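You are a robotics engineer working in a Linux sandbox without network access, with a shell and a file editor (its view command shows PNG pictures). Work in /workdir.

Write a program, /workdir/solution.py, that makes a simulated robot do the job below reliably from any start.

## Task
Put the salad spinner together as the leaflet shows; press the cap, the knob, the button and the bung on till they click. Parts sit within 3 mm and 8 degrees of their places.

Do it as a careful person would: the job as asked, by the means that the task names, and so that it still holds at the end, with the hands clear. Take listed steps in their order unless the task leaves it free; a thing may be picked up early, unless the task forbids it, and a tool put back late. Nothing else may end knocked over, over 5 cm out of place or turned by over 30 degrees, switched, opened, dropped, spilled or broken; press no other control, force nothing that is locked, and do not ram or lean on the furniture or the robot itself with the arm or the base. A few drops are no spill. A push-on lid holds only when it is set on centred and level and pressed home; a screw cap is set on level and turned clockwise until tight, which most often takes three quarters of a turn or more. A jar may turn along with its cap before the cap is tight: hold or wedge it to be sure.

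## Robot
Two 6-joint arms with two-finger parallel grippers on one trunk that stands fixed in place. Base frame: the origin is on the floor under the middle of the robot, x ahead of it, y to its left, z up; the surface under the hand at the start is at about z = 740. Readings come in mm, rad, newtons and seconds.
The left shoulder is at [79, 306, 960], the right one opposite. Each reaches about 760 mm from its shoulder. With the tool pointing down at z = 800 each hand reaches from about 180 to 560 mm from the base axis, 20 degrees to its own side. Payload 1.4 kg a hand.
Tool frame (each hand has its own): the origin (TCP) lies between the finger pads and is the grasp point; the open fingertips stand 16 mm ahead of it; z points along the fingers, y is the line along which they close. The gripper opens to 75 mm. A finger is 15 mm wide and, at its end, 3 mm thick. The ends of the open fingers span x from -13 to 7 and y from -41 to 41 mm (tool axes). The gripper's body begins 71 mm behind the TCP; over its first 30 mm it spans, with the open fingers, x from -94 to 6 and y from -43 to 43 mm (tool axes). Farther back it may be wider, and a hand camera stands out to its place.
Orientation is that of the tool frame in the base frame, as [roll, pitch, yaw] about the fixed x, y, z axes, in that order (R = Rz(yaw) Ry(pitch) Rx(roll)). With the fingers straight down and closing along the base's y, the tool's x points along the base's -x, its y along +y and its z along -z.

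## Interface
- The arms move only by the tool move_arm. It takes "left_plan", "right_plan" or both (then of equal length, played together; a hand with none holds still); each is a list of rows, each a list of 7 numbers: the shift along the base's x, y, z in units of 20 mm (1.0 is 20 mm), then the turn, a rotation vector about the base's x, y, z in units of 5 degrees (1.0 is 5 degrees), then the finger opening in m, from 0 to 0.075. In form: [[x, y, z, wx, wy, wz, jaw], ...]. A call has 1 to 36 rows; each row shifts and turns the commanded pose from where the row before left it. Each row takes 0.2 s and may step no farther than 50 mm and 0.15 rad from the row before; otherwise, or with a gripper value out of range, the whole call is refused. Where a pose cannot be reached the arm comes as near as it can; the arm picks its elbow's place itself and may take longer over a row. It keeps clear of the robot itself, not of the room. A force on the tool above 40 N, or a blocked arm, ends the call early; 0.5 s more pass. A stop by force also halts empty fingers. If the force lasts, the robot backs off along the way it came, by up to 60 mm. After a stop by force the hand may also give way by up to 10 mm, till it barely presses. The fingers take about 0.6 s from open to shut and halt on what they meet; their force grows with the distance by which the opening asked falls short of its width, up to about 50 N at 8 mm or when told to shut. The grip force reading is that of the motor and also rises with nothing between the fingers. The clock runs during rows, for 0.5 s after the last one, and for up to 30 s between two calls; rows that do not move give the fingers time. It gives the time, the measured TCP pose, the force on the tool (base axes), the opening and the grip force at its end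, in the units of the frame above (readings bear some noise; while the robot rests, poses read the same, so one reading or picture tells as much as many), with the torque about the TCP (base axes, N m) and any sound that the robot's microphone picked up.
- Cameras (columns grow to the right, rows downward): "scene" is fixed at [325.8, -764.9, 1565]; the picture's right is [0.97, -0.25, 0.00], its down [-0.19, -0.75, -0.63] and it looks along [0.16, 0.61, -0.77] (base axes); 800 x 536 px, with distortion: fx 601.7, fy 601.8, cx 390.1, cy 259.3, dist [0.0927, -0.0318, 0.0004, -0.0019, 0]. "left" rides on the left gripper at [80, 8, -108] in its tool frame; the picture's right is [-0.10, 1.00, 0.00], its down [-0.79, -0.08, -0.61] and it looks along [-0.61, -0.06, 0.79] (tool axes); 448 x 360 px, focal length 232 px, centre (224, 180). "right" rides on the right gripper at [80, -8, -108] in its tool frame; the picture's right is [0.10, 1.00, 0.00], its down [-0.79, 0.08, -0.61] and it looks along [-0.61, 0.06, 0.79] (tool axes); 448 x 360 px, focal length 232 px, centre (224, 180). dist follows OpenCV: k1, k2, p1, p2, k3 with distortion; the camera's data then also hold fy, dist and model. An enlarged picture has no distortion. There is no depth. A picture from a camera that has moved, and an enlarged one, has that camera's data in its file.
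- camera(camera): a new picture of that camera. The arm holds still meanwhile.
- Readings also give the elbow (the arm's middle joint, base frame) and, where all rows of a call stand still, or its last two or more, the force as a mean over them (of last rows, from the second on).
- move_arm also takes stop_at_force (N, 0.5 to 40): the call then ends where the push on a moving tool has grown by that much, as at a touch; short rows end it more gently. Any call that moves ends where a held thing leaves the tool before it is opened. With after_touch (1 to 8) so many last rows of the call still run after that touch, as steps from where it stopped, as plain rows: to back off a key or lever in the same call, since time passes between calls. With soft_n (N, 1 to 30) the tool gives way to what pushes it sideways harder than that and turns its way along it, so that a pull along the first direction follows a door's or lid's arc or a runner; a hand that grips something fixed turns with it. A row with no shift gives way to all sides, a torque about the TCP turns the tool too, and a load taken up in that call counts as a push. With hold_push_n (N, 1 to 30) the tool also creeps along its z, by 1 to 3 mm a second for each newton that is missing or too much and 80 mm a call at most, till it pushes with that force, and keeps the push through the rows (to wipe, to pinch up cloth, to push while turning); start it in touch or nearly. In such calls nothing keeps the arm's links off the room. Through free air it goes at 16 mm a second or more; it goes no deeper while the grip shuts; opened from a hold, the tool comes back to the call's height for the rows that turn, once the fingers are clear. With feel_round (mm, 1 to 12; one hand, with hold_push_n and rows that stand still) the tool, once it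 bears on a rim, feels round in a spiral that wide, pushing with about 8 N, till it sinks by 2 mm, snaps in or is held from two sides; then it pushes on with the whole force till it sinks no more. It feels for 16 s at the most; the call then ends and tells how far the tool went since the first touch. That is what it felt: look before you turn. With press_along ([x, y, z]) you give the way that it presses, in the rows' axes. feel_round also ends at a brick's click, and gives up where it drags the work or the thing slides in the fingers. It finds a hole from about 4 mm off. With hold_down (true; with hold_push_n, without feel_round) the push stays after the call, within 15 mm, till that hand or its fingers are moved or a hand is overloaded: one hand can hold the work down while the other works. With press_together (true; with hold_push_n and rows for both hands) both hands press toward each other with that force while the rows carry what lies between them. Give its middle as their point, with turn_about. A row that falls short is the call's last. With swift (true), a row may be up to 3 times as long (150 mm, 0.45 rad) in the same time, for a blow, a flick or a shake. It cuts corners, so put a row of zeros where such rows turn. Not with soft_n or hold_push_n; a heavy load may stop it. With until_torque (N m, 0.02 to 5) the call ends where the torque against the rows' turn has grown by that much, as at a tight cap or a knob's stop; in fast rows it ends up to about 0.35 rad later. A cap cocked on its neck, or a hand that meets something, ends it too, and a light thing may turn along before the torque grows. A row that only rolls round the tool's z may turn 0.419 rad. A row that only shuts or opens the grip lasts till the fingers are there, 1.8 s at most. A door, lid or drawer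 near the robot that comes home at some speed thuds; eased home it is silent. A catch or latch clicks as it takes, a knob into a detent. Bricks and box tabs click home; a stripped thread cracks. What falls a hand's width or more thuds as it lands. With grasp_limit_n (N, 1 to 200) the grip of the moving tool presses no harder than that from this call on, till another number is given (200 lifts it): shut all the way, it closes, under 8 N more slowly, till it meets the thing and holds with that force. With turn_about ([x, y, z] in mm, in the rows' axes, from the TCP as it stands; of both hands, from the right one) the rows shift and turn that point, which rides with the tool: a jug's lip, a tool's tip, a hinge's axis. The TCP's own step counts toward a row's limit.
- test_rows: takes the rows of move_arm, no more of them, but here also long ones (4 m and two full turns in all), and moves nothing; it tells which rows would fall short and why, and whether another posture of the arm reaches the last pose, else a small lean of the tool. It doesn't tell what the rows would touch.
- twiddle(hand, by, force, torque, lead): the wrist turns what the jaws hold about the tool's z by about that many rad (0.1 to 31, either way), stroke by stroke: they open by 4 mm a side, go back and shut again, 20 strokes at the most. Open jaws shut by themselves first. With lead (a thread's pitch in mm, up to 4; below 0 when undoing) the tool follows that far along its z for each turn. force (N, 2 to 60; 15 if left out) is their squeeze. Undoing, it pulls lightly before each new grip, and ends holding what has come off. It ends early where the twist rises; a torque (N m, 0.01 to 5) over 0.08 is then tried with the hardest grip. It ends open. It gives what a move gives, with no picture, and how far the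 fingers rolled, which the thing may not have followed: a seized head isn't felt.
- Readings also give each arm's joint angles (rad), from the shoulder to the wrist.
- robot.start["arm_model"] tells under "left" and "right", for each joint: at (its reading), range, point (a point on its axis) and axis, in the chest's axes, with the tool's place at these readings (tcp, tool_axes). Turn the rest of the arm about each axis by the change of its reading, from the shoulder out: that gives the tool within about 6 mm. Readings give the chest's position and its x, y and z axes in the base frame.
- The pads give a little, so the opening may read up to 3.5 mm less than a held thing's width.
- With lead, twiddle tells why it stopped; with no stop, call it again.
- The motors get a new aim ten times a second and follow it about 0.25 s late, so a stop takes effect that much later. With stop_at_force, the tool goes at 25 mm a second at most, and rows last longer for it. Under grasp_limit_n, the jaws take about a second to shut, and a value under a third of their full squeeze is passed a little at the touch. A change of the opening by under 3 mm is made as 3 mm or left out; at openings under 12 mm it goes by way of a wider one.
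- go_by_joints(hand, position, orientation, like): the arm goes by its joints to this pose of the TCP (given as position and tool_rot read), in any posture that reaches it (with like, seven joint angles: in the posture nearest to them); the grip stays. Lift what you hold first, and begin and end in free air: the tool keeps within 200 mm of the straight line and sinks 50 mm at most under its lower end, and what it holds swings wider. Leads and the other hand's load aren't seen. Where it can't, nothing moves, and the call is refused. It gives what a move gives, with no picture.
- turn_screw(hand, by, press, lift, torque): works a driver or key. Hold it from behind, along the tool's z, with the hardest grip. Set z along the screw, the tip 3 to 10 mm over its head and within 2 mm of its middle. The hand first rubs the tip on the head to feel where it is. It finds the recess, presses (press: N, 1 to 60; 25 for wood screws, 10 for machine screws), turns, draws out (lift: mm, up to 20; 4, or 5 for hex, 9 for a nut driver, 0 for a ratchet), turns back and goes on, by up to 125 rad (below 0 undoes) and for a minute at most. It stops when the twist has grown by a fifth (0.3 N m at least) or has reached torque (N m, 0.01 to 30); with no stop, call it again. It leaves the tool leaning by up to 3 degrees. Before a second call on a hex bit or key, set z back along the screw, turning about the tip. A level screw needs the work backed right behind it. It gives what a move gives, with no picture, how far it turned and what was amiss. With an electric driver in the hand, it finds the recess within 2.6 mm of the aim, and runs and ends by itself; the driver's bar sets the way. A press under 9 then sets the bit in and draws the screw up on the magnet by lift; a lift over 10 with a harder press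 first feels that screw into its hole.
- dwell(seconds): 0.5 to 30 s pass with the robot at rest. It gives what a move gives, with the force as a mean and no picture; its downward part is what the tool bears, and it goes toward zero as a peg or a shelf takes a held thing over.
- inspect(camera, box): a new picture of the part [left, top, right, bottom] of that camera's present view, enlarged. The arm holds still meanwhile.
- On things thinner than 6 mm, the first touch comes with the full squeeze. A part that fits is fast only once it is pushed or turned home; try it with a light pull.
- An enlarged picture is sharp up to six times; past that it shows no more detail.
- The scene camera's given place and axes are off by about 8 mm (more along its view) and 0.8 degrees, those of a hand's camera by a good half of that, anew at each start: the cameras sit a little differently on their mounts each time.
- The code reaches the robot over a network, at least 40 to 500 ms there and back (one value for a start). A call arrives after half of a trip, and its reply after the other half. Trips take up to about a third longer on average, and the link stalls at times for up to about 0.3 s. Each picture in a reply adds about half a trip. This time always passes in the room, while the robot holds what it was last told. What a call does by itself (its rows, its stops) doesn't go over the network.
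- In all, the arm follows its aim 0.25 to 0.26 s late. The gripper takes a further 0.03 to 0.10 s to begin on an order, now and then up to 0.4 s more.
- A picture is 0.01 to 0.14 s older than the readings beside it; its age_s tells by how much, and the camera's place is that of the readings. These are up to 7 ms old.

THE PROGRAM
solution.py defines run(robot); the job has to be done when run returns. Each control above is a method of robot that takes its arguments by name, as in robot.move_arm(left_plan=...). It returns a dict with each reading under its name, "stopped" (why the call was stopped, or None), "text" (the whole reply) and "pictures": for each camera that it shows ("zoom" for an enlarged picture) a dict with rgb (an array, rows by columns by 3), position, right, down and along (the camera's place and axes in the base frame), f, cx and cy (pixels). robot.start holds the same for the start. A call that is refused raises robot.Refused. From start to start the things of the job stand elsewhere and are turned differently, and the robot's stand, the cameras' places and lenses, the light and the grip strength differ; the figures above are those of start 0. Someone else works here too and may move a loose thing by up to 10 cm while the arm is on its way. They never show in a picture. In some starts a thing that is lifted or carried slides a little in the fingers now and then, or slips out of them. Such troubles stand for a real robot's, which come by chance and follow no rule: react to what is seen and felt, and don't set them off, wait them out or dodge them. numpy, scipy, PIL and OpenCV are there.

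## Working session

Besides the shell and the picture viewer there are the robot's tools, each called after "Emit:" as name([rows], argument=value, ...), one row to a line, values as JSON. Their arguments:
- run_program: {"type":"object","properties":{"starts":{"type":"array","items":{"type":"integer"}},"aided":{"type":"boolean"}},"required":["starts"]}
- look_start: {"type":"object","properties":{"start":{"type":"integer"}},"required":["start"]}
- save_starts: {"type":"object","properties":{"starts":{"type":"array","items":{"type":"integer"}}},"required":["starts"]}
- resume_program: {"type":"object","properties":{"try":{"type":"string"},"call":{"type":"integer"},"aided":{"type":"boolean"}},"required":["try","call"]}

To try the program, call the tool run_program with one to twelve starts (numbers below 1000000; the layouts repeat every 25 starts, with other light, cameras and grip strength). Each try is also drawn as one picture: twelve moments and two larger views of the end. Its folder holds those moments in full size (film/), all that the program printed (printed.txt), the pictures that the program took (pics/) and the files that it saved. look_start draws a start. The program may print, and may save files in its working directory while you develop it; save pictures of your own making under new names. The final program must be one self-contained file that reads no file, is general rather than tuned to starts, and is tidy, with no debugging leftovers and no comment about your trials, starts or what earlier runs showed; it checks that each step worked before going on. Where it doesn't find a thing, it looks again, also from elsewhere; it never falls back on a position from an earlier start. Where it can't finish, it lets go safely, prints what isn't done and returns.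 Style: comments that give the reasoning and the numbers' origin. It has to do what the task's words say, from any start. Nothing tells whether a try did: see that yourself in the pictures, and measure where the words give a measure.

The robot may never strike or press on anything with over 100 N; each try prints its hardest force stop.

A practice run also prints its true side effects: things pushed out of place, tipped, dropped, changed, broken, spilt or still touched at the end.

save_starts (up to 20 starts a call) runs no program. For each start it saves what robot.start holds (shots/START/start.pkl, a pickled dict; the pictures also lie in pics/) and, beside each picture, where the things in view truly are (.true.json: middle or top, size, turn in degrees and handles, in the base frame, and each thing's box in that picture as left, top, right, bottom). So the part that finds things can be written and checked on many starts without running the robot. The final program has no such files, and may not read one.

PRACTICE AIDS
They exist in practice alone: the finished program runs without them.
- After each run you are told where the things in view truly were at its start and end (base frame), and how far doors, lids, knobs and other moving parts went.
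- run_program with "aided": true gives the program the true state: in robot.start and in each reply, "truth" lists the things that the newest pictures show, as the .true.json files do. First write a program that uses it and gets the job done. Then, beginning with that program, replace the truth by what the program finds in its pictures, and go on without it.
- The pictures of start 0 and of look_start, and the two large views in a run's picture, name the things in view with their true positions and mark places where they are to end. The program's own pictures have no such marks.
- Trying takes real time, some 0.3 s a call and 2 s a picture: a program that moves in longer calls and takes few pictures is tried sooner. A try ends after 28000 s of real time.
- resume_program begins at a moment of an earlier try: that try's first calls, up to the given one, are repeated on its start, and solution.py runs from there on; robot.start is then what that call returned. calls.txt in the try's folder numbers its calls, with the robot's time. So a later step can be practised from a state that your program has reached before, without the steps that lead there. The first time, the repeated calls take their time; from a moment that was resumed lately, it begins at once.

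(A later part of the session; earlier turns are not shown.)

View /workdir/tmp/leaf.png

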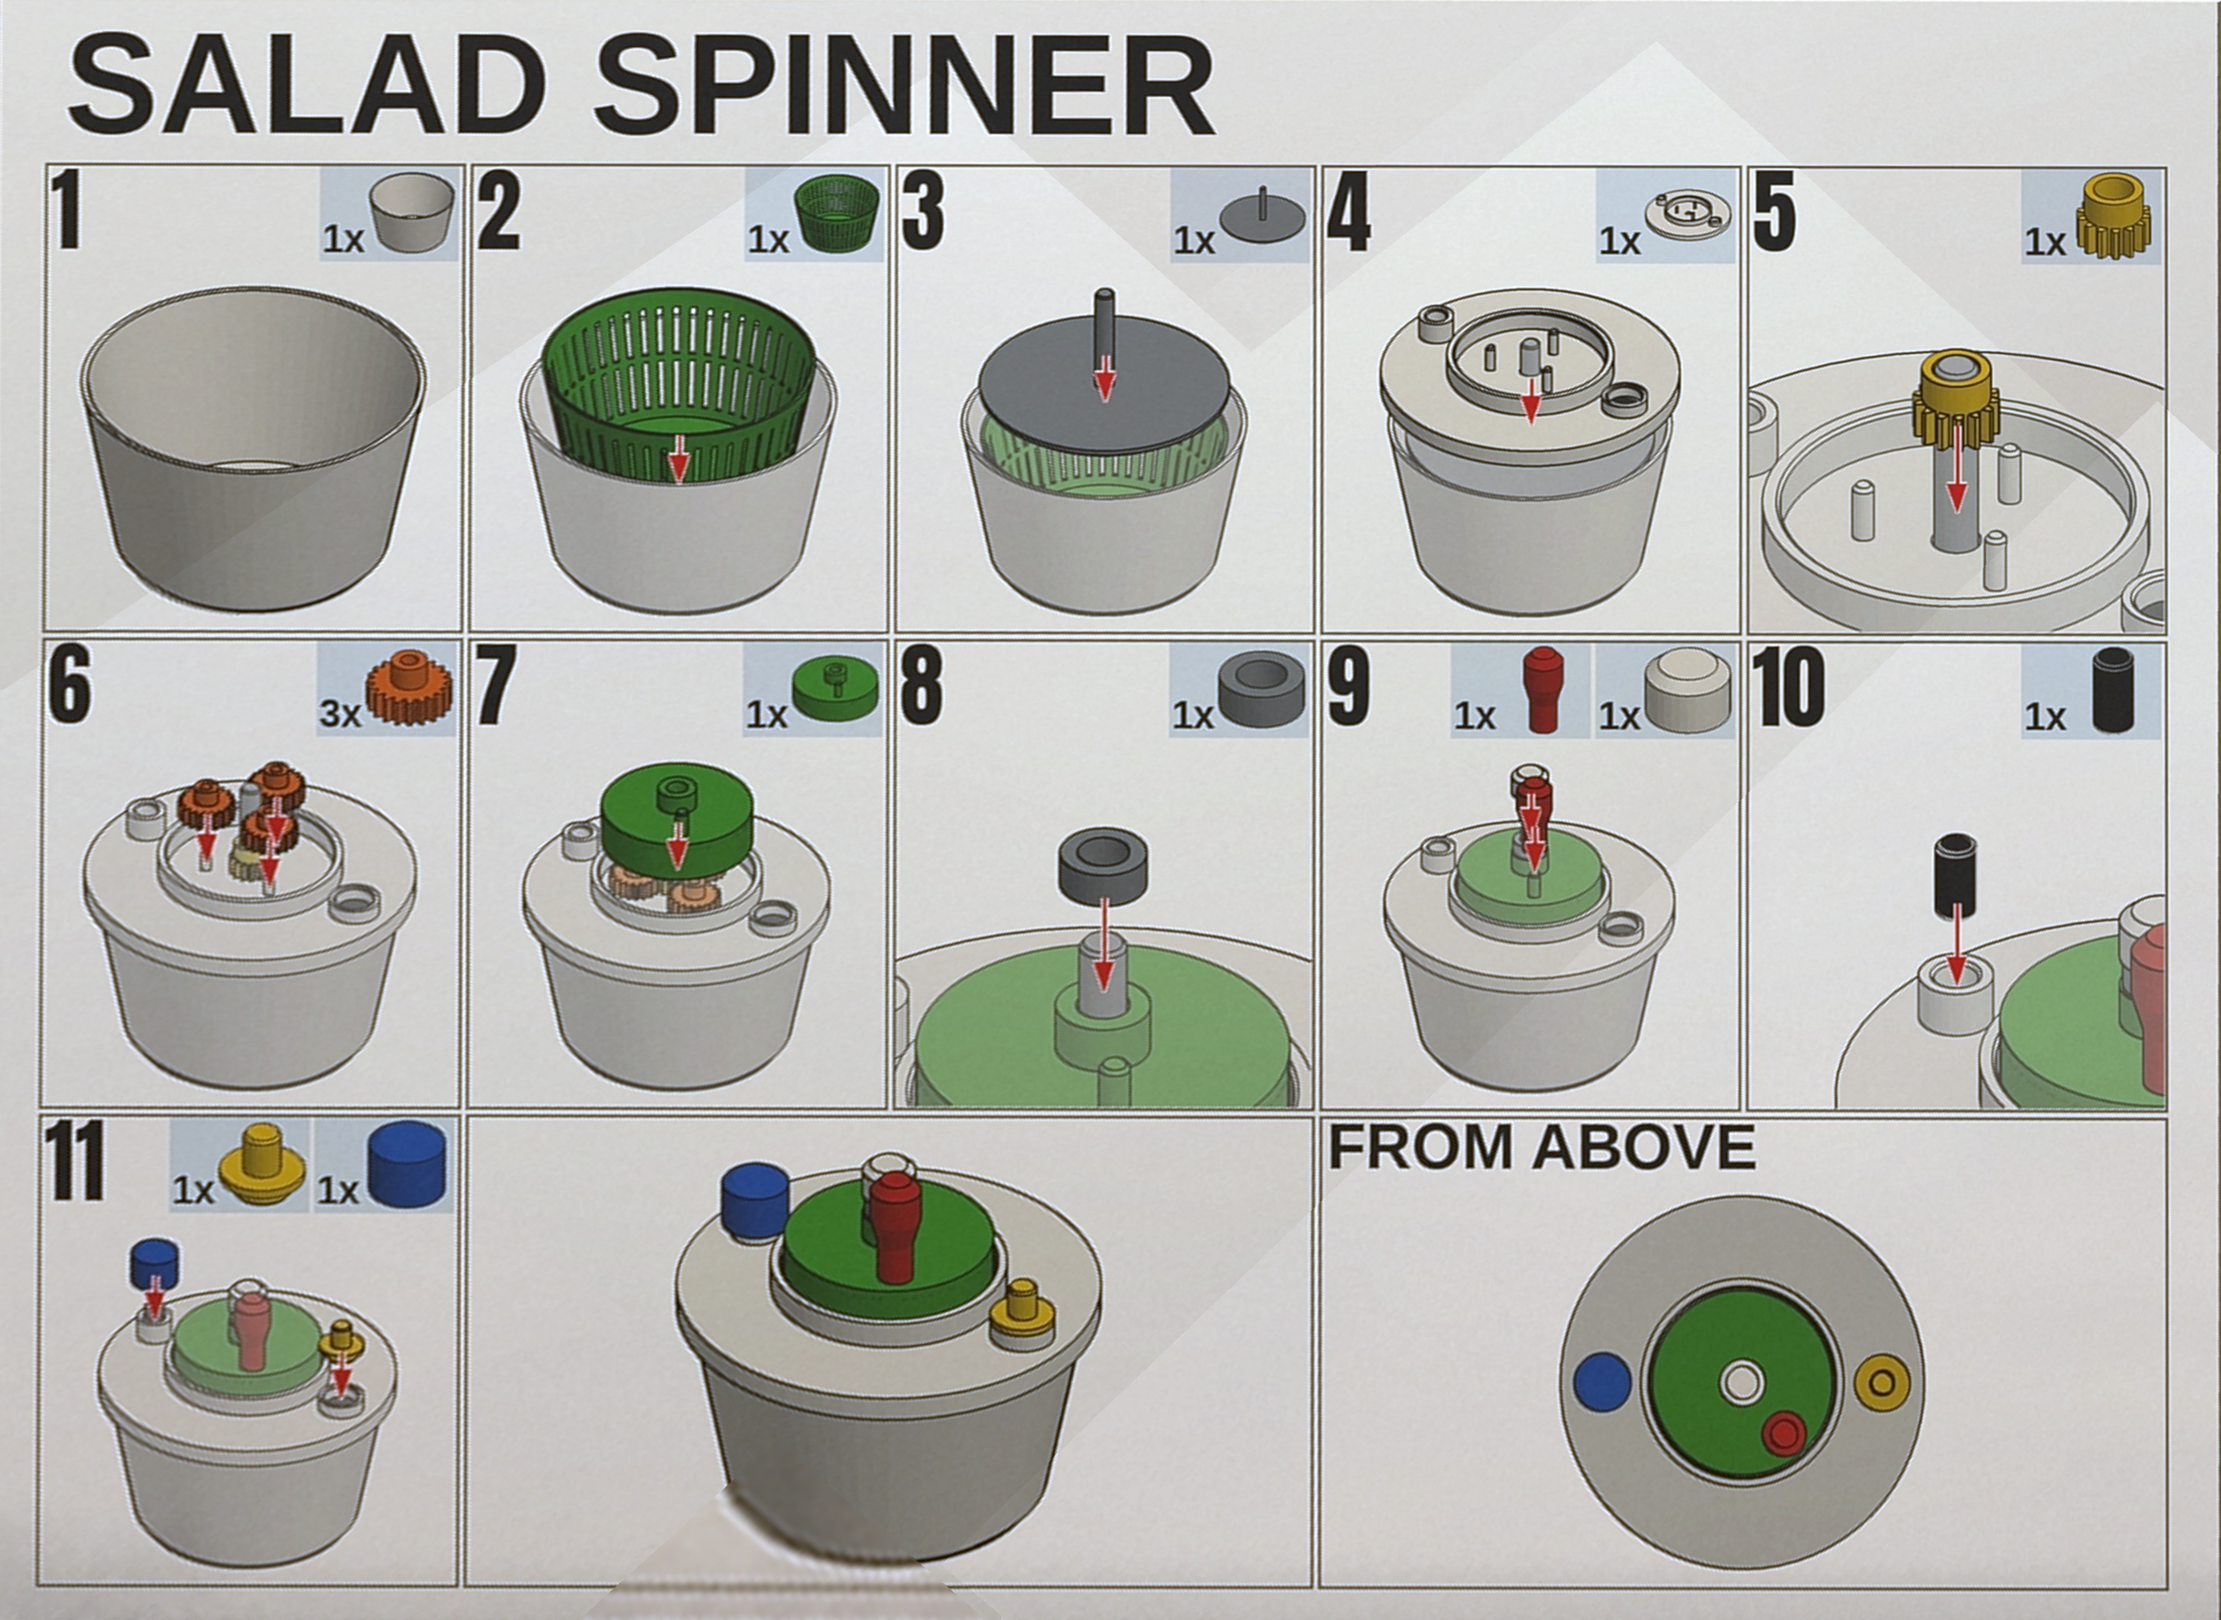

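```bash
cd /workdir && cat > tmp/lay.py <<'EOF'
import json,glob,cv2,numpy as np,pickle
for s in range(20):
    T={}
    for c in ['scene','left','right']:
        j=json.load(open(f'shots/{s}/pics/000_{c}.true.json'))
        if s==0 and c=='scene': print(json.dumps(j)[:900])
        L=j if isinstance(j,list) else j.get('things',j)
        for t in L: T[(t['name'],tuple(t['centre']))]=t
    st=pickle.load(open(f'shots/{s}/start.pkl','rb'))
    print('---',s,st['left_position'],st['right_position'],st['chest position'],st['pictures']['scene']['position'], st['pictures']['scene']['along'])
    print('; '.join(f"{k[0].replace('spinner ','')} {int(k[1][0])},{int(k[1][1])},{int(k[1][2])} y{int(t['yaw'])}"+(f" T{t['tilt']}" if t['tilt'] else '') for k,t in sorted(T.items())))
ims=[cv2.imread(f'shots/{s}/pics/000_scene.png') for s in range(20)]
for k in range(0,20,6):
    L=ims[k:k+6]
    while len(L)<6: L.append(ims[0]*0)
    L=[cv2.resize(i,(800,536)) for i in L]
    cv2.imwrite(f'tmp/lay{k}.png',np.vstack([np.hstack(L[i:i+2]) for i in (0,2,4)]))
EOF
python3 tmp/lay.py
```

```text
{"time_s": 0.0, "things": [{"name": "spinner bowl", "centre": [508.0, -60.0, 790.0], "size": [180.0, 180.0, 100.0], "yaw": -90.0, "tilt": 0, "foot_top_z": [740.0, 840.0], "box": [343, 165, 450, 270]}, {"name": "spinner basket", "centre": [654.0, 301.0, 787.0], "size": [156.0, 156.0, 78.0], "yaw": -57.0, "tilt": 0, "foot_top_z": [748.0, 826.0], "box": [383, 53, 459, 124]}, {"name": "drive plate", "centre": [430.0, 156.0, 785.0], "size": [158.0, 158.0, 74.0], "yaw": -90.0, "tilt": 0, "foot_top_z": [748.0, 822.0], "box": [316, 135, 370, 191]}, {"name": "spinner lid", "centre": [570.0, -383.0, 761.0], "size": [190.0, 190.0, 27.0], "yaw": -90.0, "tilt": 0, "foot_top_z": [748.0, 775.0], "box": [427, 331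, 561, 454]}, {"name": "small gear", "centre": [629.0, -192.0, 757.0], "size": [20.0, 20.0, 19.0], "yaw": -168.0, "tilt": 0, "foot_top_z": [748.0, 767.0], "box": [478, 270, 493, 287]}, {"name": 
--- 0 [300.0, 391.1, 983.3] [295.0, -263.0, 1034.0] [0.0, -0.1, 960.0] [ 325.8 -764.9 1565. ] [ 0.1566  0.6138 -0.7738]
basket board 508,218,744 y-90; brake button 370,343,759 y-66; brake plunger 667,-26,751 y-83; bung 414,280,759 y-179; centre cap 378,-298,755 y-90; crank knob 656,55,754 y-27 T98; crank wheel 391,-454,768 y-98; drive plate 430,156,785 y-90; planet gear 341,-239,757 y1; planet gear 402,-217,757 y171; planet gear 625,-234,757 y8; small gear 629,-192,757 y-168; spacer collar 448,-305,752 y109; basket 654,301,787 y-57; bowl 508,-60,790 y-90; lid 570,-383,761 y-90
--- 1 [274.8, 434.9, 1002.4] [339.6, -201.7, 985.7] [-0.1, -0.1, 960.1] [ 408.1 -738.2 1442.7] [ 0.0625  0.7419 -0.6676]
brake button 453,428,759 y-90; brake plunger 623,69,751 y112; bung 367,460,759 y-176; centre cap 373,-142,755 y-52; crank knob 638,160,754 y-140 T99; crank wheel 386,-325,768 y119; drive plate 430,256,785 y-90; gear board 508,-238,744 y-90; planet gear 428,-91,757 y43; planet gear 498,-118,757 y-8; planet gear 573,-128,757 y-90; small gear 617,-115,757 y20; spacer collar 433,-208,752 y-90; basket 586,380,787 y-90; bowl 508,40,790 y-90; lid 570,-283,761 y-90
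--- 2 [296.3, 399.8, 1003.5] [340.7, -270.0, 985.6] [0.1, -0.0, 960.1] [ 255.6  822.6 1915.6] [ 0.0989 -0.5735 -0.8132]
brake button 292,431,757 y-109 T27; brake plunger 484,135,759 y-175; bung 253,359,759 y-158; centre cap 283,-224,755 y143; crank knob 530,51,751 y105 T83; crank wheel 287,-393,768 y-69; drive plate 313,209,785 y-93; gear board 408,-288,744 y-90; planet gear 255,-156,757 y-93; planet gear 397,-182,757 y-167; planet gear 473,-178,757 y-90; small gear 556,-153,757 y175; spacer collar 328,-244,752 y-99; basket 561,340,787 y-28; bowl 408,-10,790 y-90; lid 470,-333,761 y-90
--- 3 [273.5, 444.3, 984.9] [330.8, -216.2, 987.0] [-0.1, -0.1, 960.1] [  95.8  215.1 1803.8] [ 0.3717 -0.1848 -0.9098]
brake button 474,458,759 y-58; brake plunger 682,92,751 y23; bung 421,481,752 y-47 T5; centre cap 378,-198,755 y-90; crank knob 579,174,759 y7 T83; crank wheel 386,-373,768 y175; drive plate 384,246,785 y82; gear board 508,-238,744 y-90; planet gear 352,-79,754 y104 T23; planet gear 448,-102,757 y66; planet gear 573,-128,757 y-90; small gear 666,-164,757 y4; spacer collar 523,-144,752 y2; basket 615,368,787 y-172; bowl 543,30,790 y-2; lid 570,-283,761 y-90
--- 4 [302.5, 382.7, 984.1] [314.0, -239.4, 987.0] [-0.0, 0.0, 959.9] [ -18.1    3.7 1809.7] [ 0.4166  0.0242 -0.9088]
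brake button 352,355,759 y-28; brake plunger 480,79,759 y-92; bung 255,317,759 y145; centre cap 284,-294,755 y-90; crank knob 529,27,751 y92 T83; crank wheel 267,-412,768 y-78; drive plate 330,156,785 y-90; gear board 414,-335,744 y-90; planet gear 274,-212,757 y160; planet gear 405,-204,757 y39; planet gear 560,-233,757 y90; small gear 524,-194,757 y-1; spacer collar 325,-312,752 y-120; basket 486,280,787 y-90; bowl 489,-68,790 y95; lid 465,-360,761 y-90
--- 5 [280.9, 429.7, 985.1] [329.2, -218.9, 985.6] [0.1, 0.1, 960.0] [ 289.6   59.7 1862.2] [ 0.179  -0.0042 -0.9838]
brake button 371,479,756 y125 T21; brake plunger 582,196,759 y34; bung 454,429,759 y-147; centre cap 378,-198,755 y-90; crank knob 641,70,751 y35 T83; crank wheel 405,-365,768 y-84; drive plate 430,256,785 y-90; gear board 508,-238,744 y-90; planet gear 359,-138,757 y-57; planet gear 473,-107,757 y131; planet gear 576,-156,757 y9; small gear 590,-105,757 y143; spacer collar 433,-208,752 y-90; basket 586,380,787 y-90; bowl 508,40,790 y-90; lid 570,-283,761 y-90
--- 6 [289.1, 410.7, 983.4] [338.6, -204.2, 985.8] [-0.1, -0.0, 960.0] [ 163.2  204.2 1813.2] [ 0.2328 -0.2396 -0.9426]
brake button 390,375,759 y119; brake plunger 543,107,751 y161; bung 336,340,759 y132; centre cap 325,-200,755 y147; crank knob 632,69,751 y-28 T83; crank wheel 350,-363,768 y-90; drive plate 380,206,785 y-90; gear board 458,-288,744 y-90; planet gear 284,-264,755 y-167 T27; planet gear 366,-141,757 y-73; planet gear 523,-178,757 y-90; small gear 570,-186,757 y-138; spacer collar 378,-229,752 y126; basket 536,330,787 y-90; bowl 458,-10,790 y-90; lid 520,-333,761 y-90
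--- 7 [278.1, 432.4, 984.0] [294.6, -157.6, 1029.8] [0.0, -0.2, 960.1] [  57.8 -680.6 1920.5] [ 0.294   0.4817 -0.8255]
basket board 508,318,744 y-90; brake button 404,476,757 y-76 T26; bung 452,403,759 y-180; centre cap 418,-399,752 y-49 T23; crank knob 653,80,751 y-103 T83; crank wheel 384,-292,768 y93; drive plate 392,240,785 y-87; gear board 508,-238,744 y-90; planet gear 375,-98,757 y111; planet gear 496,-99,757 y11; planet gear 573,-128,757 y-90; small gear 637,-100,757 y159; spacer collar 433,-208,752 y-90; basket 634,405,787 y38; bowl 520,39,790 y-88; lid 570,-283,761 y-90
--- 8 [289.3, 412.9, 983.2] [320.1, -231.3, 985.8] [0.2, -0.0, 960.0] [ 224.7   51.9 1860.4] [ 0.2059 -0.0215 -0.9783]
brake button 392,414,759 y-114; brake plunger 633,71,751 y-8; bung 334,337,759 y92; centre cap 392,-437,755 y72; crank knob 583,66,751 y134 T83; crank wheel 305,-396,768 y-178; drive plate 342,198,785 y178; gear board 458,-288,744 y-90; planet gear 317,-245,757 y-54; planet gear 451,-148,757 y-45; planet gear 523,-178,757 y-90; small gear 607,-139,757 y96; spacer collar 344,-194,752 y-142; basket 610,340,787 y39; bowl 458,-10,790 y-90; lid 520,-333,761 y-90
--- 9 [272.8, 444.6, 985.8] [304.3, -138.0, 986.8] [0.2, -0.0, 959.9] [ 303.5  268.4 1842.8] [ 0.1443 -0.2334 -0.9616]
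brake button 381,466,759 y63; brake plunger 592,190,759 y-100; bung 461,438,759 y-26; centre cap 378,-198,755 y-90; crank knob 654,179,759 y-152 T83; crank wheel 366,-322,768 y106; drive plate 430,256,785 y-90; gear board 508,-238,744 y-90; planet gear 330,-185,754 y152 T20; planet gear 455,-82,756 y116 T31; planet gear 643,-151,757 y-163; small gear 628,-103,757 y72; spacer collar 430,-175,752 y149; basket 630,380,787 y81; bowl 528,45,790 y-86; lid 570,-283,761 y-90
--- 10 [296.7, 397.9, 982.9] [322.0, -228.8, 985.7] [0.0, -0.0, 960.0] [ 233.1 -517.8 1702.9] [ 0.2549  0.3708 -0.893 ]
brake button 434,357,759 y-133; brake plunger 555,57,751 y77; bung 362,365,759 y-70; centre cap 403,-261,755 y110; crank knob 604,77,759 y162 T83; crank wheel 350,-413,768 y58; drive plate 419,158,785 y-90; gear board 508,-338,744 y-90; planet gear 345,-204,757 y23; planet gear 473,-189,757 y83; planet gear 587,-190,757 y-61; small gear 701,-232,750 y87 T90; spacer collar 433,-308,752 y-90; basket 646,262,787 y92; bowl 508,-60,790 y-90; lid 570,-383,761 y-90
--- 11 [303.0, 381.0, 983.3] [307.9, -247.9, 1008.9] [0.0, -0.1, 959.9] [ 102.3   57.8 1817. ] [ 0.4055 -0.0812 -0.9105]
brake button 421,291,759 y-48; brake plunger 645,-80,751 y120; bung 356,249,759 y-139; centre cap 378,-348,755 y-90; crank knob 666,-55,751 y145 T83; crank wheel 384,-444,768 y43; drive plate 430,106,785 y-90; gear board 508,-388,744 y-90; planet gear 379,-252,757 y-54; planet gear 449,-228,754 y-10 T23; planet gear 595,-292,757 y25; small gear 671,-274,757 y-105; spacer collar 434,-294,752 y140; basket 586,230,787 y-90; bowl 508,-110,790 y-90; lid 570,-433,761 y-90
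--- 12 [307.0, 372.2, 985.0] [288.8, -269.8, 1010.7] [-0.0, 0.0, 959.9] [ 185.4   20.7 1888.1] [ 0.23   -0.0401 -0.9724]
brake button 433,327,757 y-120 T24; brake plunger 514,21,759 y154; bung 310,292,759 y136; centre cap 320,-337,755 y-155; crank knob 607,54,759 y178 T83; crank wheel 320,-465,768 y-122; drive plate 380,106,785 y-90; gear board 458,-388,744 y-90; planet gear 294,-242,757 y-68; planet gear 367,-282,757 y-12; planet gear 543,-263,757 y-123; small gear 595,-308,757 y-48; spacer collar 383,-358,752 y-90; basket 593,248,787 y61; bowl 528,-111,790 y-171; lid 520,-433,761 y-90
--- 13 [280.0, 428.3, 1016.6] [332.3, -213.5, 985.7] [0.0, 0.1, 960.0] [ 209.9  220.8 1879.2] [ 0.1946 -0.2286 -0.9539]
brake button 384,470,759 y26; brake plunger 649,65,751 y160; bung 464,480,754 y-46 T49; centre cap 378,-198,755 y-90; crank knob 649,122,751 y103 T83; crank wheel 371,-307,768 y-159; drive plate 429,258,785 y-91; gear board 508,-238,744 y-90; planet gear 333,-160,755 y169 T27; planet gear 443,-128,757 y-90; planet gear 573,-128,757 y-90; small gear 673,-135,757 y165; spacer collar 429,-168,752 y-13; basket 586,381,787 y-91; bowl 508,20,790 y-91; lid 570,-283,761 y-90
--- 14 [271.2, 441.3, 982.9] [283.7, -176.3, 1022.9] [0.1, 0.1, 960.1] [ 167.7  185.9 1840.1] [ 0.2665 -0.1352 -0.9543]
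basket board 508,318,744 y-90; brake button 355,482,756 y153 T18; brake plunger 602,175,759 y74; bung 449,461,759 y-70; centre cap 524,-157,755 y13; crank knob 669,189,758 y-63 T80; crank wheel 387,-370,768 y-87; drive plate 384,262,785 y73; planet gear 348,-121,757 y-180; planet gear 423,-80,755 y-165 T26; planet gear 590,-155,757 y-15; small gear 620,-109,757 y-90; spacer collar 386,-199,752 y-82; basket 604,408,787 y93; bowl 529,50,790 y94; lid 570,-283,761 y-90
--- 15 [244.0, 481.0, 984.0] [274.3, -439.3, 983.7] [-0.1, 0.0, 960.1] [ 242.5  304.5 1865.7] [ 0.1958 -0.1861 -0.9628]Traceback (most recent call last):
  File "/workdir/tmp/lay.py", line 11, in <module>
    print('; '.join(f"{k[0].replace('spinner ','')} {int(k[1][0])},{int(k[1][1])},{int(k[1][2])} y{int(t['yaw'])}"+(f" T{t['tilt']}" if t['tilt'] else '') for k,t in sorted(T.items())))
          ~~~~~~~~~^^^^^^^^^^^^^^^^^^^^^^^^^^^^^^^^^^^^^^^^^^^^^^^^^^^^^^^^^^^^^^^^^^^^^^^^^^^^^^^^^^^^^^^^^^^^^^^^^^^^^^^^^^^^^^^^^^^^^^^^^^^^^^^^^^^^^^^^^^^^^^^^^^^^^^^^^^^^^^^^^^^^^
  File "/workdir/tmp/lay.py", line 11, in <genexpr>
    print('; '.join(f"{k[0].replace('spinner ','')} {int(k[1][0])},{int(k[1][1])},{int(k[1][2])} y{int(t['yaw'])}"+(f" T{t['tilt']}" if t['tilt'] else '') for k,t in sorted(T.items())))
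                                                                                                       ~^^^^^^^
KeyError: 'yaw'
```

Emit:
save_starts(starts=[20,21,22,23,24,25,26,27,28,29,30,31,32,33,34,35,36,37,38,39])

```text
shots/20: start.pkl, pics/000_scene.true.json, pics/000_right.true.json, pics/000_left.true.json
shots/21: start.pkl, pics/000_scene.true.json, pics/000_right.true.json, pics/000_left.true.json
shots/22: start.pkl, pics/000_scene.true.json, pics/000_right.true.json, pics/000_left.true.json
shots/23: start.pkl, pics/000_scene.true.json, pics/000_right.true.json, pics/000_left.true.json
shots/24: start.pkl, pics/000_scene.true.json, pics/000_right.true.json, pics/000_left.true.json
shots/25: start.pkl, pics/000_scene.true.json, pics/000_right.true.json, pics/000_left.true.json
shots/26: start.pkl, pics/000_scene.true.json, pics/000_right.true.json, pics/000_left.true.json
shots/27: start.pkl, pics/000_scene.true.json, pics/000_right.true.json, pics/000_left.true.json
shots/28: start.pkl, pics/000_scene.true.json, pics/000_right.true.json, pics/000_left.true.json
shots/29: start.pkl, pics/000_scene.true.json, pics/000_right.true.json, pics/000_left.true.json
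shots/30: start.pkl, pics/000_scene.true.json, pics/000_right.true.json, pics/000_left.true.json
shots/31: start.pkl, pics/000_scene.true.json, pics/000_right.true.json, pics/000_left.true.json
shots/32: start.pkl, pics/000_scene.true.json, pics/000_right.true.json, pics/000_left.true.json
shots/33: start.pkl, pics/000_scene.true.json, pics/000_right.true.json, pics/000_left.true.json
shots/34: start.pkl, pics/000_scene.true.json, pics/000_right.true.json, pics/000_left.true.json
shots/35: start.pkl, pics/000_scene.true.json, pics/000_right.true.json, pics/000_left.true.json
shots/36: start.pkl, pics/000_scene.true.json, pics/000_right.true.json, pics/000_left.true.json
shots/37: start.pkl, pics/000_scene.true.json, pics/000_right.true.json, pics/000_left.true.json
shots/38: start.pkl, pics/000_scene.true.json, pics/000_right.true.json, pics/000_left.true.json
shots/39: start.pkl, pics/000_scene.true.json, pics/000_right.true.json, pics/000_left.true.json
```

```bash
cd /workdir && cat > tmp/lay.py <<'EOF'
import json,glob,cv2,numpy as np,pickle,sys
for s in list(range(15,28)):
    T={}
    for c in ['scene','left','right']:
        j=json.load(open(f'shots/{s}/pics/000_{c}.true.json'))
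        for t in j['things']: T[(t['name'],tuple(t['centre']))]=t
    st=pickle.load(open(f'shots/{s}/start.pkl','rb'))
    print('---',s,st['left_position'],st['right_position'],st['pictures']['scene']['position'], st['pictures']['scene']['along'])
    print('; '.join(f"{k[0].replace('spinner ','')} {int(k[1][0])},{int(k[1][1])},{int(k[1][2])} y{t.get('yaw')}"+(f" T{t['tilt']}" if t.get('tilt') else '') for k,t in sorted(T.items())))
ims=[cv2.imread(f'shots/{s}/pics/000_scene.png') for s in range(40)]
print([i.shape for i in ims])
for k in range(0,40,6):
    L=ims[k:k+6]
    while len(L)<6: L.append(ims[0]*0)
    L=[cv2.resize(i,(800,536)) for i in L]
    cv2.imwrite(f'tmp/lay{k}.png',np.vstack([np.hstack(L[i:i+2]) for i in (0,2,4)]))
EOF
python3 tmp/lay.py
```

```text
--- 15 [244.0, 481.0, 984.0] [274.3, -439.3, 983.7] [ 242.5  304.5 1865.7] [ 0.1958 -0.1861 -0.9628]
brake button 468,517,759 y-101.0; brake plunger 661,199,751 y-114.0; bung 383,513,759 y-90.0; centre cap 385,-109,755 y96.0; checked napkin 437,-421,765 yNone; crank knob 608,284,759 y-78.0 T82; crank wheel 400,-213,768 y-90.0; drive plate 379,360,785 y-61.0; planet gear 330,-43,754 y-88.0 T21; planet gear 383,8,757 y112.0; planet gear 597,-42,757 y-3.0; small gear 638,-28,757 y-90.0; spacer collar 443,-47,752 y-105.0; basket 665,466,787 y-24.0; bowl 508,140,790 y-90.0; lid 570,-183,761 y-90.0
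--- 16 [273.9, 439.5, 982.8] [282.1, -178.4, 1016.1] [ 143.   131.8 1802.3] [ 0.3616 -0.0563 -0.9306]
basket board 508,318,744 y-90.0; brake button 443,385,759 y-1.0; brake plunger 672,202,759 y-99.0; bung 373,466,759 y140.0; centre cap 381,-178,755 y127.0; crank knob 657,120,751 y-44.0 T83; crank wheel 344,-353,767 y97.0 T8; drive plate 430,256,785 y-90.0; planet gear 376,-91,757 y56.0; planet gear 469,-80,755 y75.0 T25; planet gear 587,-106,757 y-154.0; small gear 658,-114,757 y46.0; spacer collar 492,-156,752 y34.0; basket 652,366,787 y-22.0; bowl 508,40,790 y-90.0; lid 570,-283,761 y-90.0
--- 17 [288.2, 168.9, 1024.9] [272.2, -443.9, 985.0] [ 103.4  756.6 1543.9] [ 0.3723 -0.5593 -0.7406]
brake button 441,536,759 y-88.0; brake plunger 577,260,751 y119.0; bung 376,491,759 y-118.0; centre cap 378,-98,755 y-90.0; checked napkin 437,-421,765 yNone; crank knob 689,209,751 y-15.0 T83; crank wheel 403,-249,768 y-162.0; drive plate 425,363,785 y-88.0; planet gear 329,-122,754 y110.0 T20; planet gear 461,19,755 y-35.0 T26; planet gear 598,17,756 y-59.0 T33; small gear 630,-39,757 y83.0; spacer collar 428,-69,752 y-157.0; basket 576,493,787 y-88.0; bowl 508,140,790 y-90.0; lid 570,-183,761 y-90.0
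--- 18 [297.7, 394.1, 983.5] [307.5, -248.4, 1016.7] [ 213.8   73.4 1863.1] [ 0.2116 -0.1045 -0.9718]
brake button 327,279,759 y-72.0; brake plunger 527,89,759 y-63.0; bung 329,355,759 y-61.0; centre cap 439,-262,755 y97.0; crank knob 591,88,759 y68.0 T83; crank wheel 350,-413,768 y-90.0; drive plate 363,153,785 y-93.0; gear board 458,-338,744 y-90.0; planet gear 312,-194,757 y-33.0; planet gear 450,-206,757 y141.0; planet gear 552,-232,757 y119.0; small gear 618,-206,757 y-155.0; spacer collar 349,-254,752 y179.0; basket 572,292,787 y9.0; bowl 469,-62,790 y-87.0; lid 520,-383,761 y-90.0
--- 19 [264.6, 67.9, 986.0] [349.1, -282.8, 985.6] [ 210.6  114.8 1848.4] [ 0.212  -0.1298 -0.9686]
brake button 335,335,759 y-173.0; brake plunger 596,12,751 y115.0; bung 397,330,759 y157.0; centre cap 427,-205,755 y-150.0; crank knob 617,86,751 y57.0 T83; crank wheel 329,-359,768 y14.0; drive plate 327,188,785 y-10.0; gear board 458,-288,744 y-90.0; planet gear 360,-189,757 y-98.0; planet gear 479,-161,757 y29.0; planet gear 540,-154,757 y130.0; small gear 588,-178,757 y-90.0; spacer collar 383,-258,752 y-90.0; basket 586,343,787 y-89.0; bowl 458,-10,790 y-90.0; lid 520,-333,761 y-90.0
--- 20 [274.0, 438.5, 983.3] [302.6, -140.6, 1018.0] [ 175.   145.3 1877.8] [ 0.2842 -0.045  -0.9577]
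basket board 507,323,744 y-88.0; brake button 460,480,757 y-86.0 T24; brake plunger 630,84,751 y-71.0; bung 360,465,759 y-176.0; centre cap 378,-198,755 y-90.0; crank knob 632,118,751 y-30.0 T83; crank wheel 399,-303,768 y-170.0; drive plate 432,258,785 y-88.0; planet gear 346,-137,757 y-32.0; planet gear 485,-103,757 y80.0; planet gear 573,-128,757 y-90.0; small gear 648,-99,757 y-121.0; spacer collar 492,-152,752 y66.0; basket 632,419,787 y148.0; bowl 510,42,790 y-95.0; lid 570,-283,761 y-90.0
--- 21 [278.1, 434.0, 985.1] [335.7, -209.0, 985.7] [ 106.9  112.9 1853.2] [ 0.3214 -0.0429 -0.946 ]
brake button 438,384,759 y-28.0; brake plunger 638,80,751 y89.0; bung 367,441,759 y-69.0; centre cap 427,-211,755 y175.0; crank knob 592,177,758 y-104.0 T78; crank wheel 366,-303,768 y-154.0; drive plate 363,236,785 y9.0; gear board 508,-238,744 y-90.0; planet gear 353,-164,757 y78.0; planet gear 416,-103,757 y-7.0; planet gear 579,-104,757 y-160.0; small gear 668,-93,757 y-177.0; spacer collar 437,-171,752 y64.0; basket 646,408,787 y-12.0; bowl 510,33,790 y-88.0; lid 570,-283,761 y-90.0
--- 22 [267.7, 63.0, 985.5] [295.7, -262.3, 985.2] [ 176.5   57.5 1859. ] [ 0.2256 -0.095  -0.9696]
brake button 370,353,759 y154.0; brake plunger 560,55,751 y-144.0; bung 283,417,759 y-156.0; centre cap 278,-248,755 y-90.0; crank knob 465,110,754 y-139.0 T98; crank wheel 247,-374,768 y-173.0; drive plate 330,206,785 y-90.0; gear board 408,-288,744 y-90.0; planet gear 320,-130,755 y74.0 T26; planet gear 397,-150,757 y160.0; planet gear 613,-326,749 y-171.0; small gear 516,-180,757 y3.0; spacer collar 327,-202,752 y35.0; basket 486,330,787 y-90.0; bowl 408,-10,790 y-90.0; lid 470,-333,761 y-90.0
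--- 23 [221.3, 504.8, 986.8] [267.5, -59.7, 987.0] [ 242.9   25.8 1876.4] [ 0.1834  0.1656 -0.969 ]
brake button 473,659,759 y67.0; brake plunger 655,361,751 y128.0; bung 360,582,759 y40.0; centre cap 378,2,755 y-90.0; crank knob 555,391,759 y-35.0 T83; crank wheel 361,-92,768 y160.0; drive plate 430,456,785 y-90.0; gear board 508,-38,744 y-90.0; planet gear 374,104,757 y96.0; planet gear 435,63,757 y133.0; planet gear 575,52,757 y43.0; small gear 596,138,750 y4.0 T90; spacer collar 424,-186,752 y-110.0; basket 586,580,787 y-90.0; bowl 522,240,790 y88.0; lid 570,-83,761 y-90.0
--- 24 [299.0, 393.7, 983.1] [322.0, -284.5, 1031.6] [ 245.9   28.6 1863.5] [ 0.241  -0.0481 -0.9693]
brake button 358,340,759 y26.0; brake plunger 661,36,751 y108.0; bung 382,290,759 y-10.0; centre cap 378,-298,755 y-90.0; crank knob 664,-22,751 y-160.0 T83; crank wheel 349,-439,768 y-82.0; drive plate 379,161,785 y-101.0; gear board 508,-338,744 y-90.0; planet gear 330,-301,754 y-128.0 T21; planet gear 508,-228,757 y-90.0; planet gear 574,-250,757 y27.0; small gear 726,-345,749 y67.0; spacer collar 371,-246,752 y-40.0; basket 586,280,787 y-90.0; bowl 508,-60,790 y-90.0; lid 570,-383,761 y-90.0
--- 25 [299.6, 390.8, 983.6] [272.9, -285.7, 985.2] [ 241.8   17.9 1874.2] [ 0.2071 -0.0219 -0.9781]
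brake button 370,343,759 y-66.0; brake plunger 667,-26,751 y-83.0; bung 414,280,759 y-179.0; centre cap 378,-298,755 y-90.0; crank knob 656,55,754 y-27.0 T98; crank wheel 391,-454,768 y-98.0; drive plate 430,156,785 y-90.0; gear board 508,-338,744 y-90.0; planet gear 341,-239,757 y1.0; planet gear 402,-217,757 y171.0; planet gear 625,-234,757 y8.0; small gear 629,-192,757 y-168.0; spacer collar 448,-305,752 y109.0; basket 654,301,787 y-57.0; bowl 508,-60,790 y-90.0; lid 570,-383,761 y-90.0
--- 26 [274.7, 435.4, 980.9] [299.1, -149.3, 985.6] [ 312.6 -265.  1804. ] [ 0.1783  0.2206 -0.9589]
brake button 453,428,759 y-90.0; brake plunger 623,69,751 y112.0; bung 367,460,759 y-176.0; centre cap 373,-142,755 y-52.0; crank knob 638,160,754 y-140.0 T99; crank wheel 386,-325,768 y119.0; drive plate 430,256,785 y-90.0; gear board 508,-238,744 y-90.0; planet gear 428,-91,757 y43.0; planet gear 498,-118,757 y-8.0; planet gear 573,-128,757 y-90.0; small gear 617,-115,757 y20.0; spacer collar 433,-208,752 y-90.0; basket 586,380,787 y-90.0; bowl 508,40,790 y-90.0; lid 570,-283,761 y-90.0
--- 27 [295.8, 399.0, 982.0] [290.4, -268.5, 985.3] [ 352.9  662.8 1595.8] [ 0.054  -0.6057 -0.7939]
brake button 292,431,757 y-109.0 T27; brake plunger 484,135,759 y-175.0; bung 253,359,759 y-158.0; centre cap 283,-224,755 y143.0; crank knob 530,51,751 y105.0 T83; crank wheel 287,-393,768 y-69.0; drive plate 313,209,785 y-93.0; gear board 408,-288,744 y-90.0; planet gear 255,-156,757 y-93.0; planet gear 397,-182,757 y-167.0; planet gear 473,-178,757 y-90.0; small gear 556,-153,757 y175.0; spacer collar 328,-244,752 y-99.0; basket 561,340,787 y-28.0; bowl 408,-10,790 y-90.0; lid 470,-333,761 y-90.0
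[(536, 800, 3), (536, 800, 3), (536, 800, 3), (536, 800, 3), (536, 800, 3), (536, 800, 3), (536, 800, 3), (536, 800, 3), (536, 800, 3), (536, 800, 3), (536, 800, 3), (536, 800, 3), (536, 800, 3), (536, 800, 3), (536, 800, 3), (536, 800, 3), (536, 800, 3), (536, 800, 3), (536, 800, 3), (536, 800, 3), (536, 800, 3), (536, 800, 3), (536, 800, 3), (536, 800, 3), (536, 800, 3), (536, 800, 3), (536, 800, 3), (536, 800, 3), (536, 800, 3), (536, 800, 3), (536, 800, 3), (536, 800, 3), (536, 800, 3), (536, 800, 3), (536, 800, 3), (536, 800, 3), (536, 800, 3), (536, 800, 3), (536, 800, 3), (536, 800, 3)]
```

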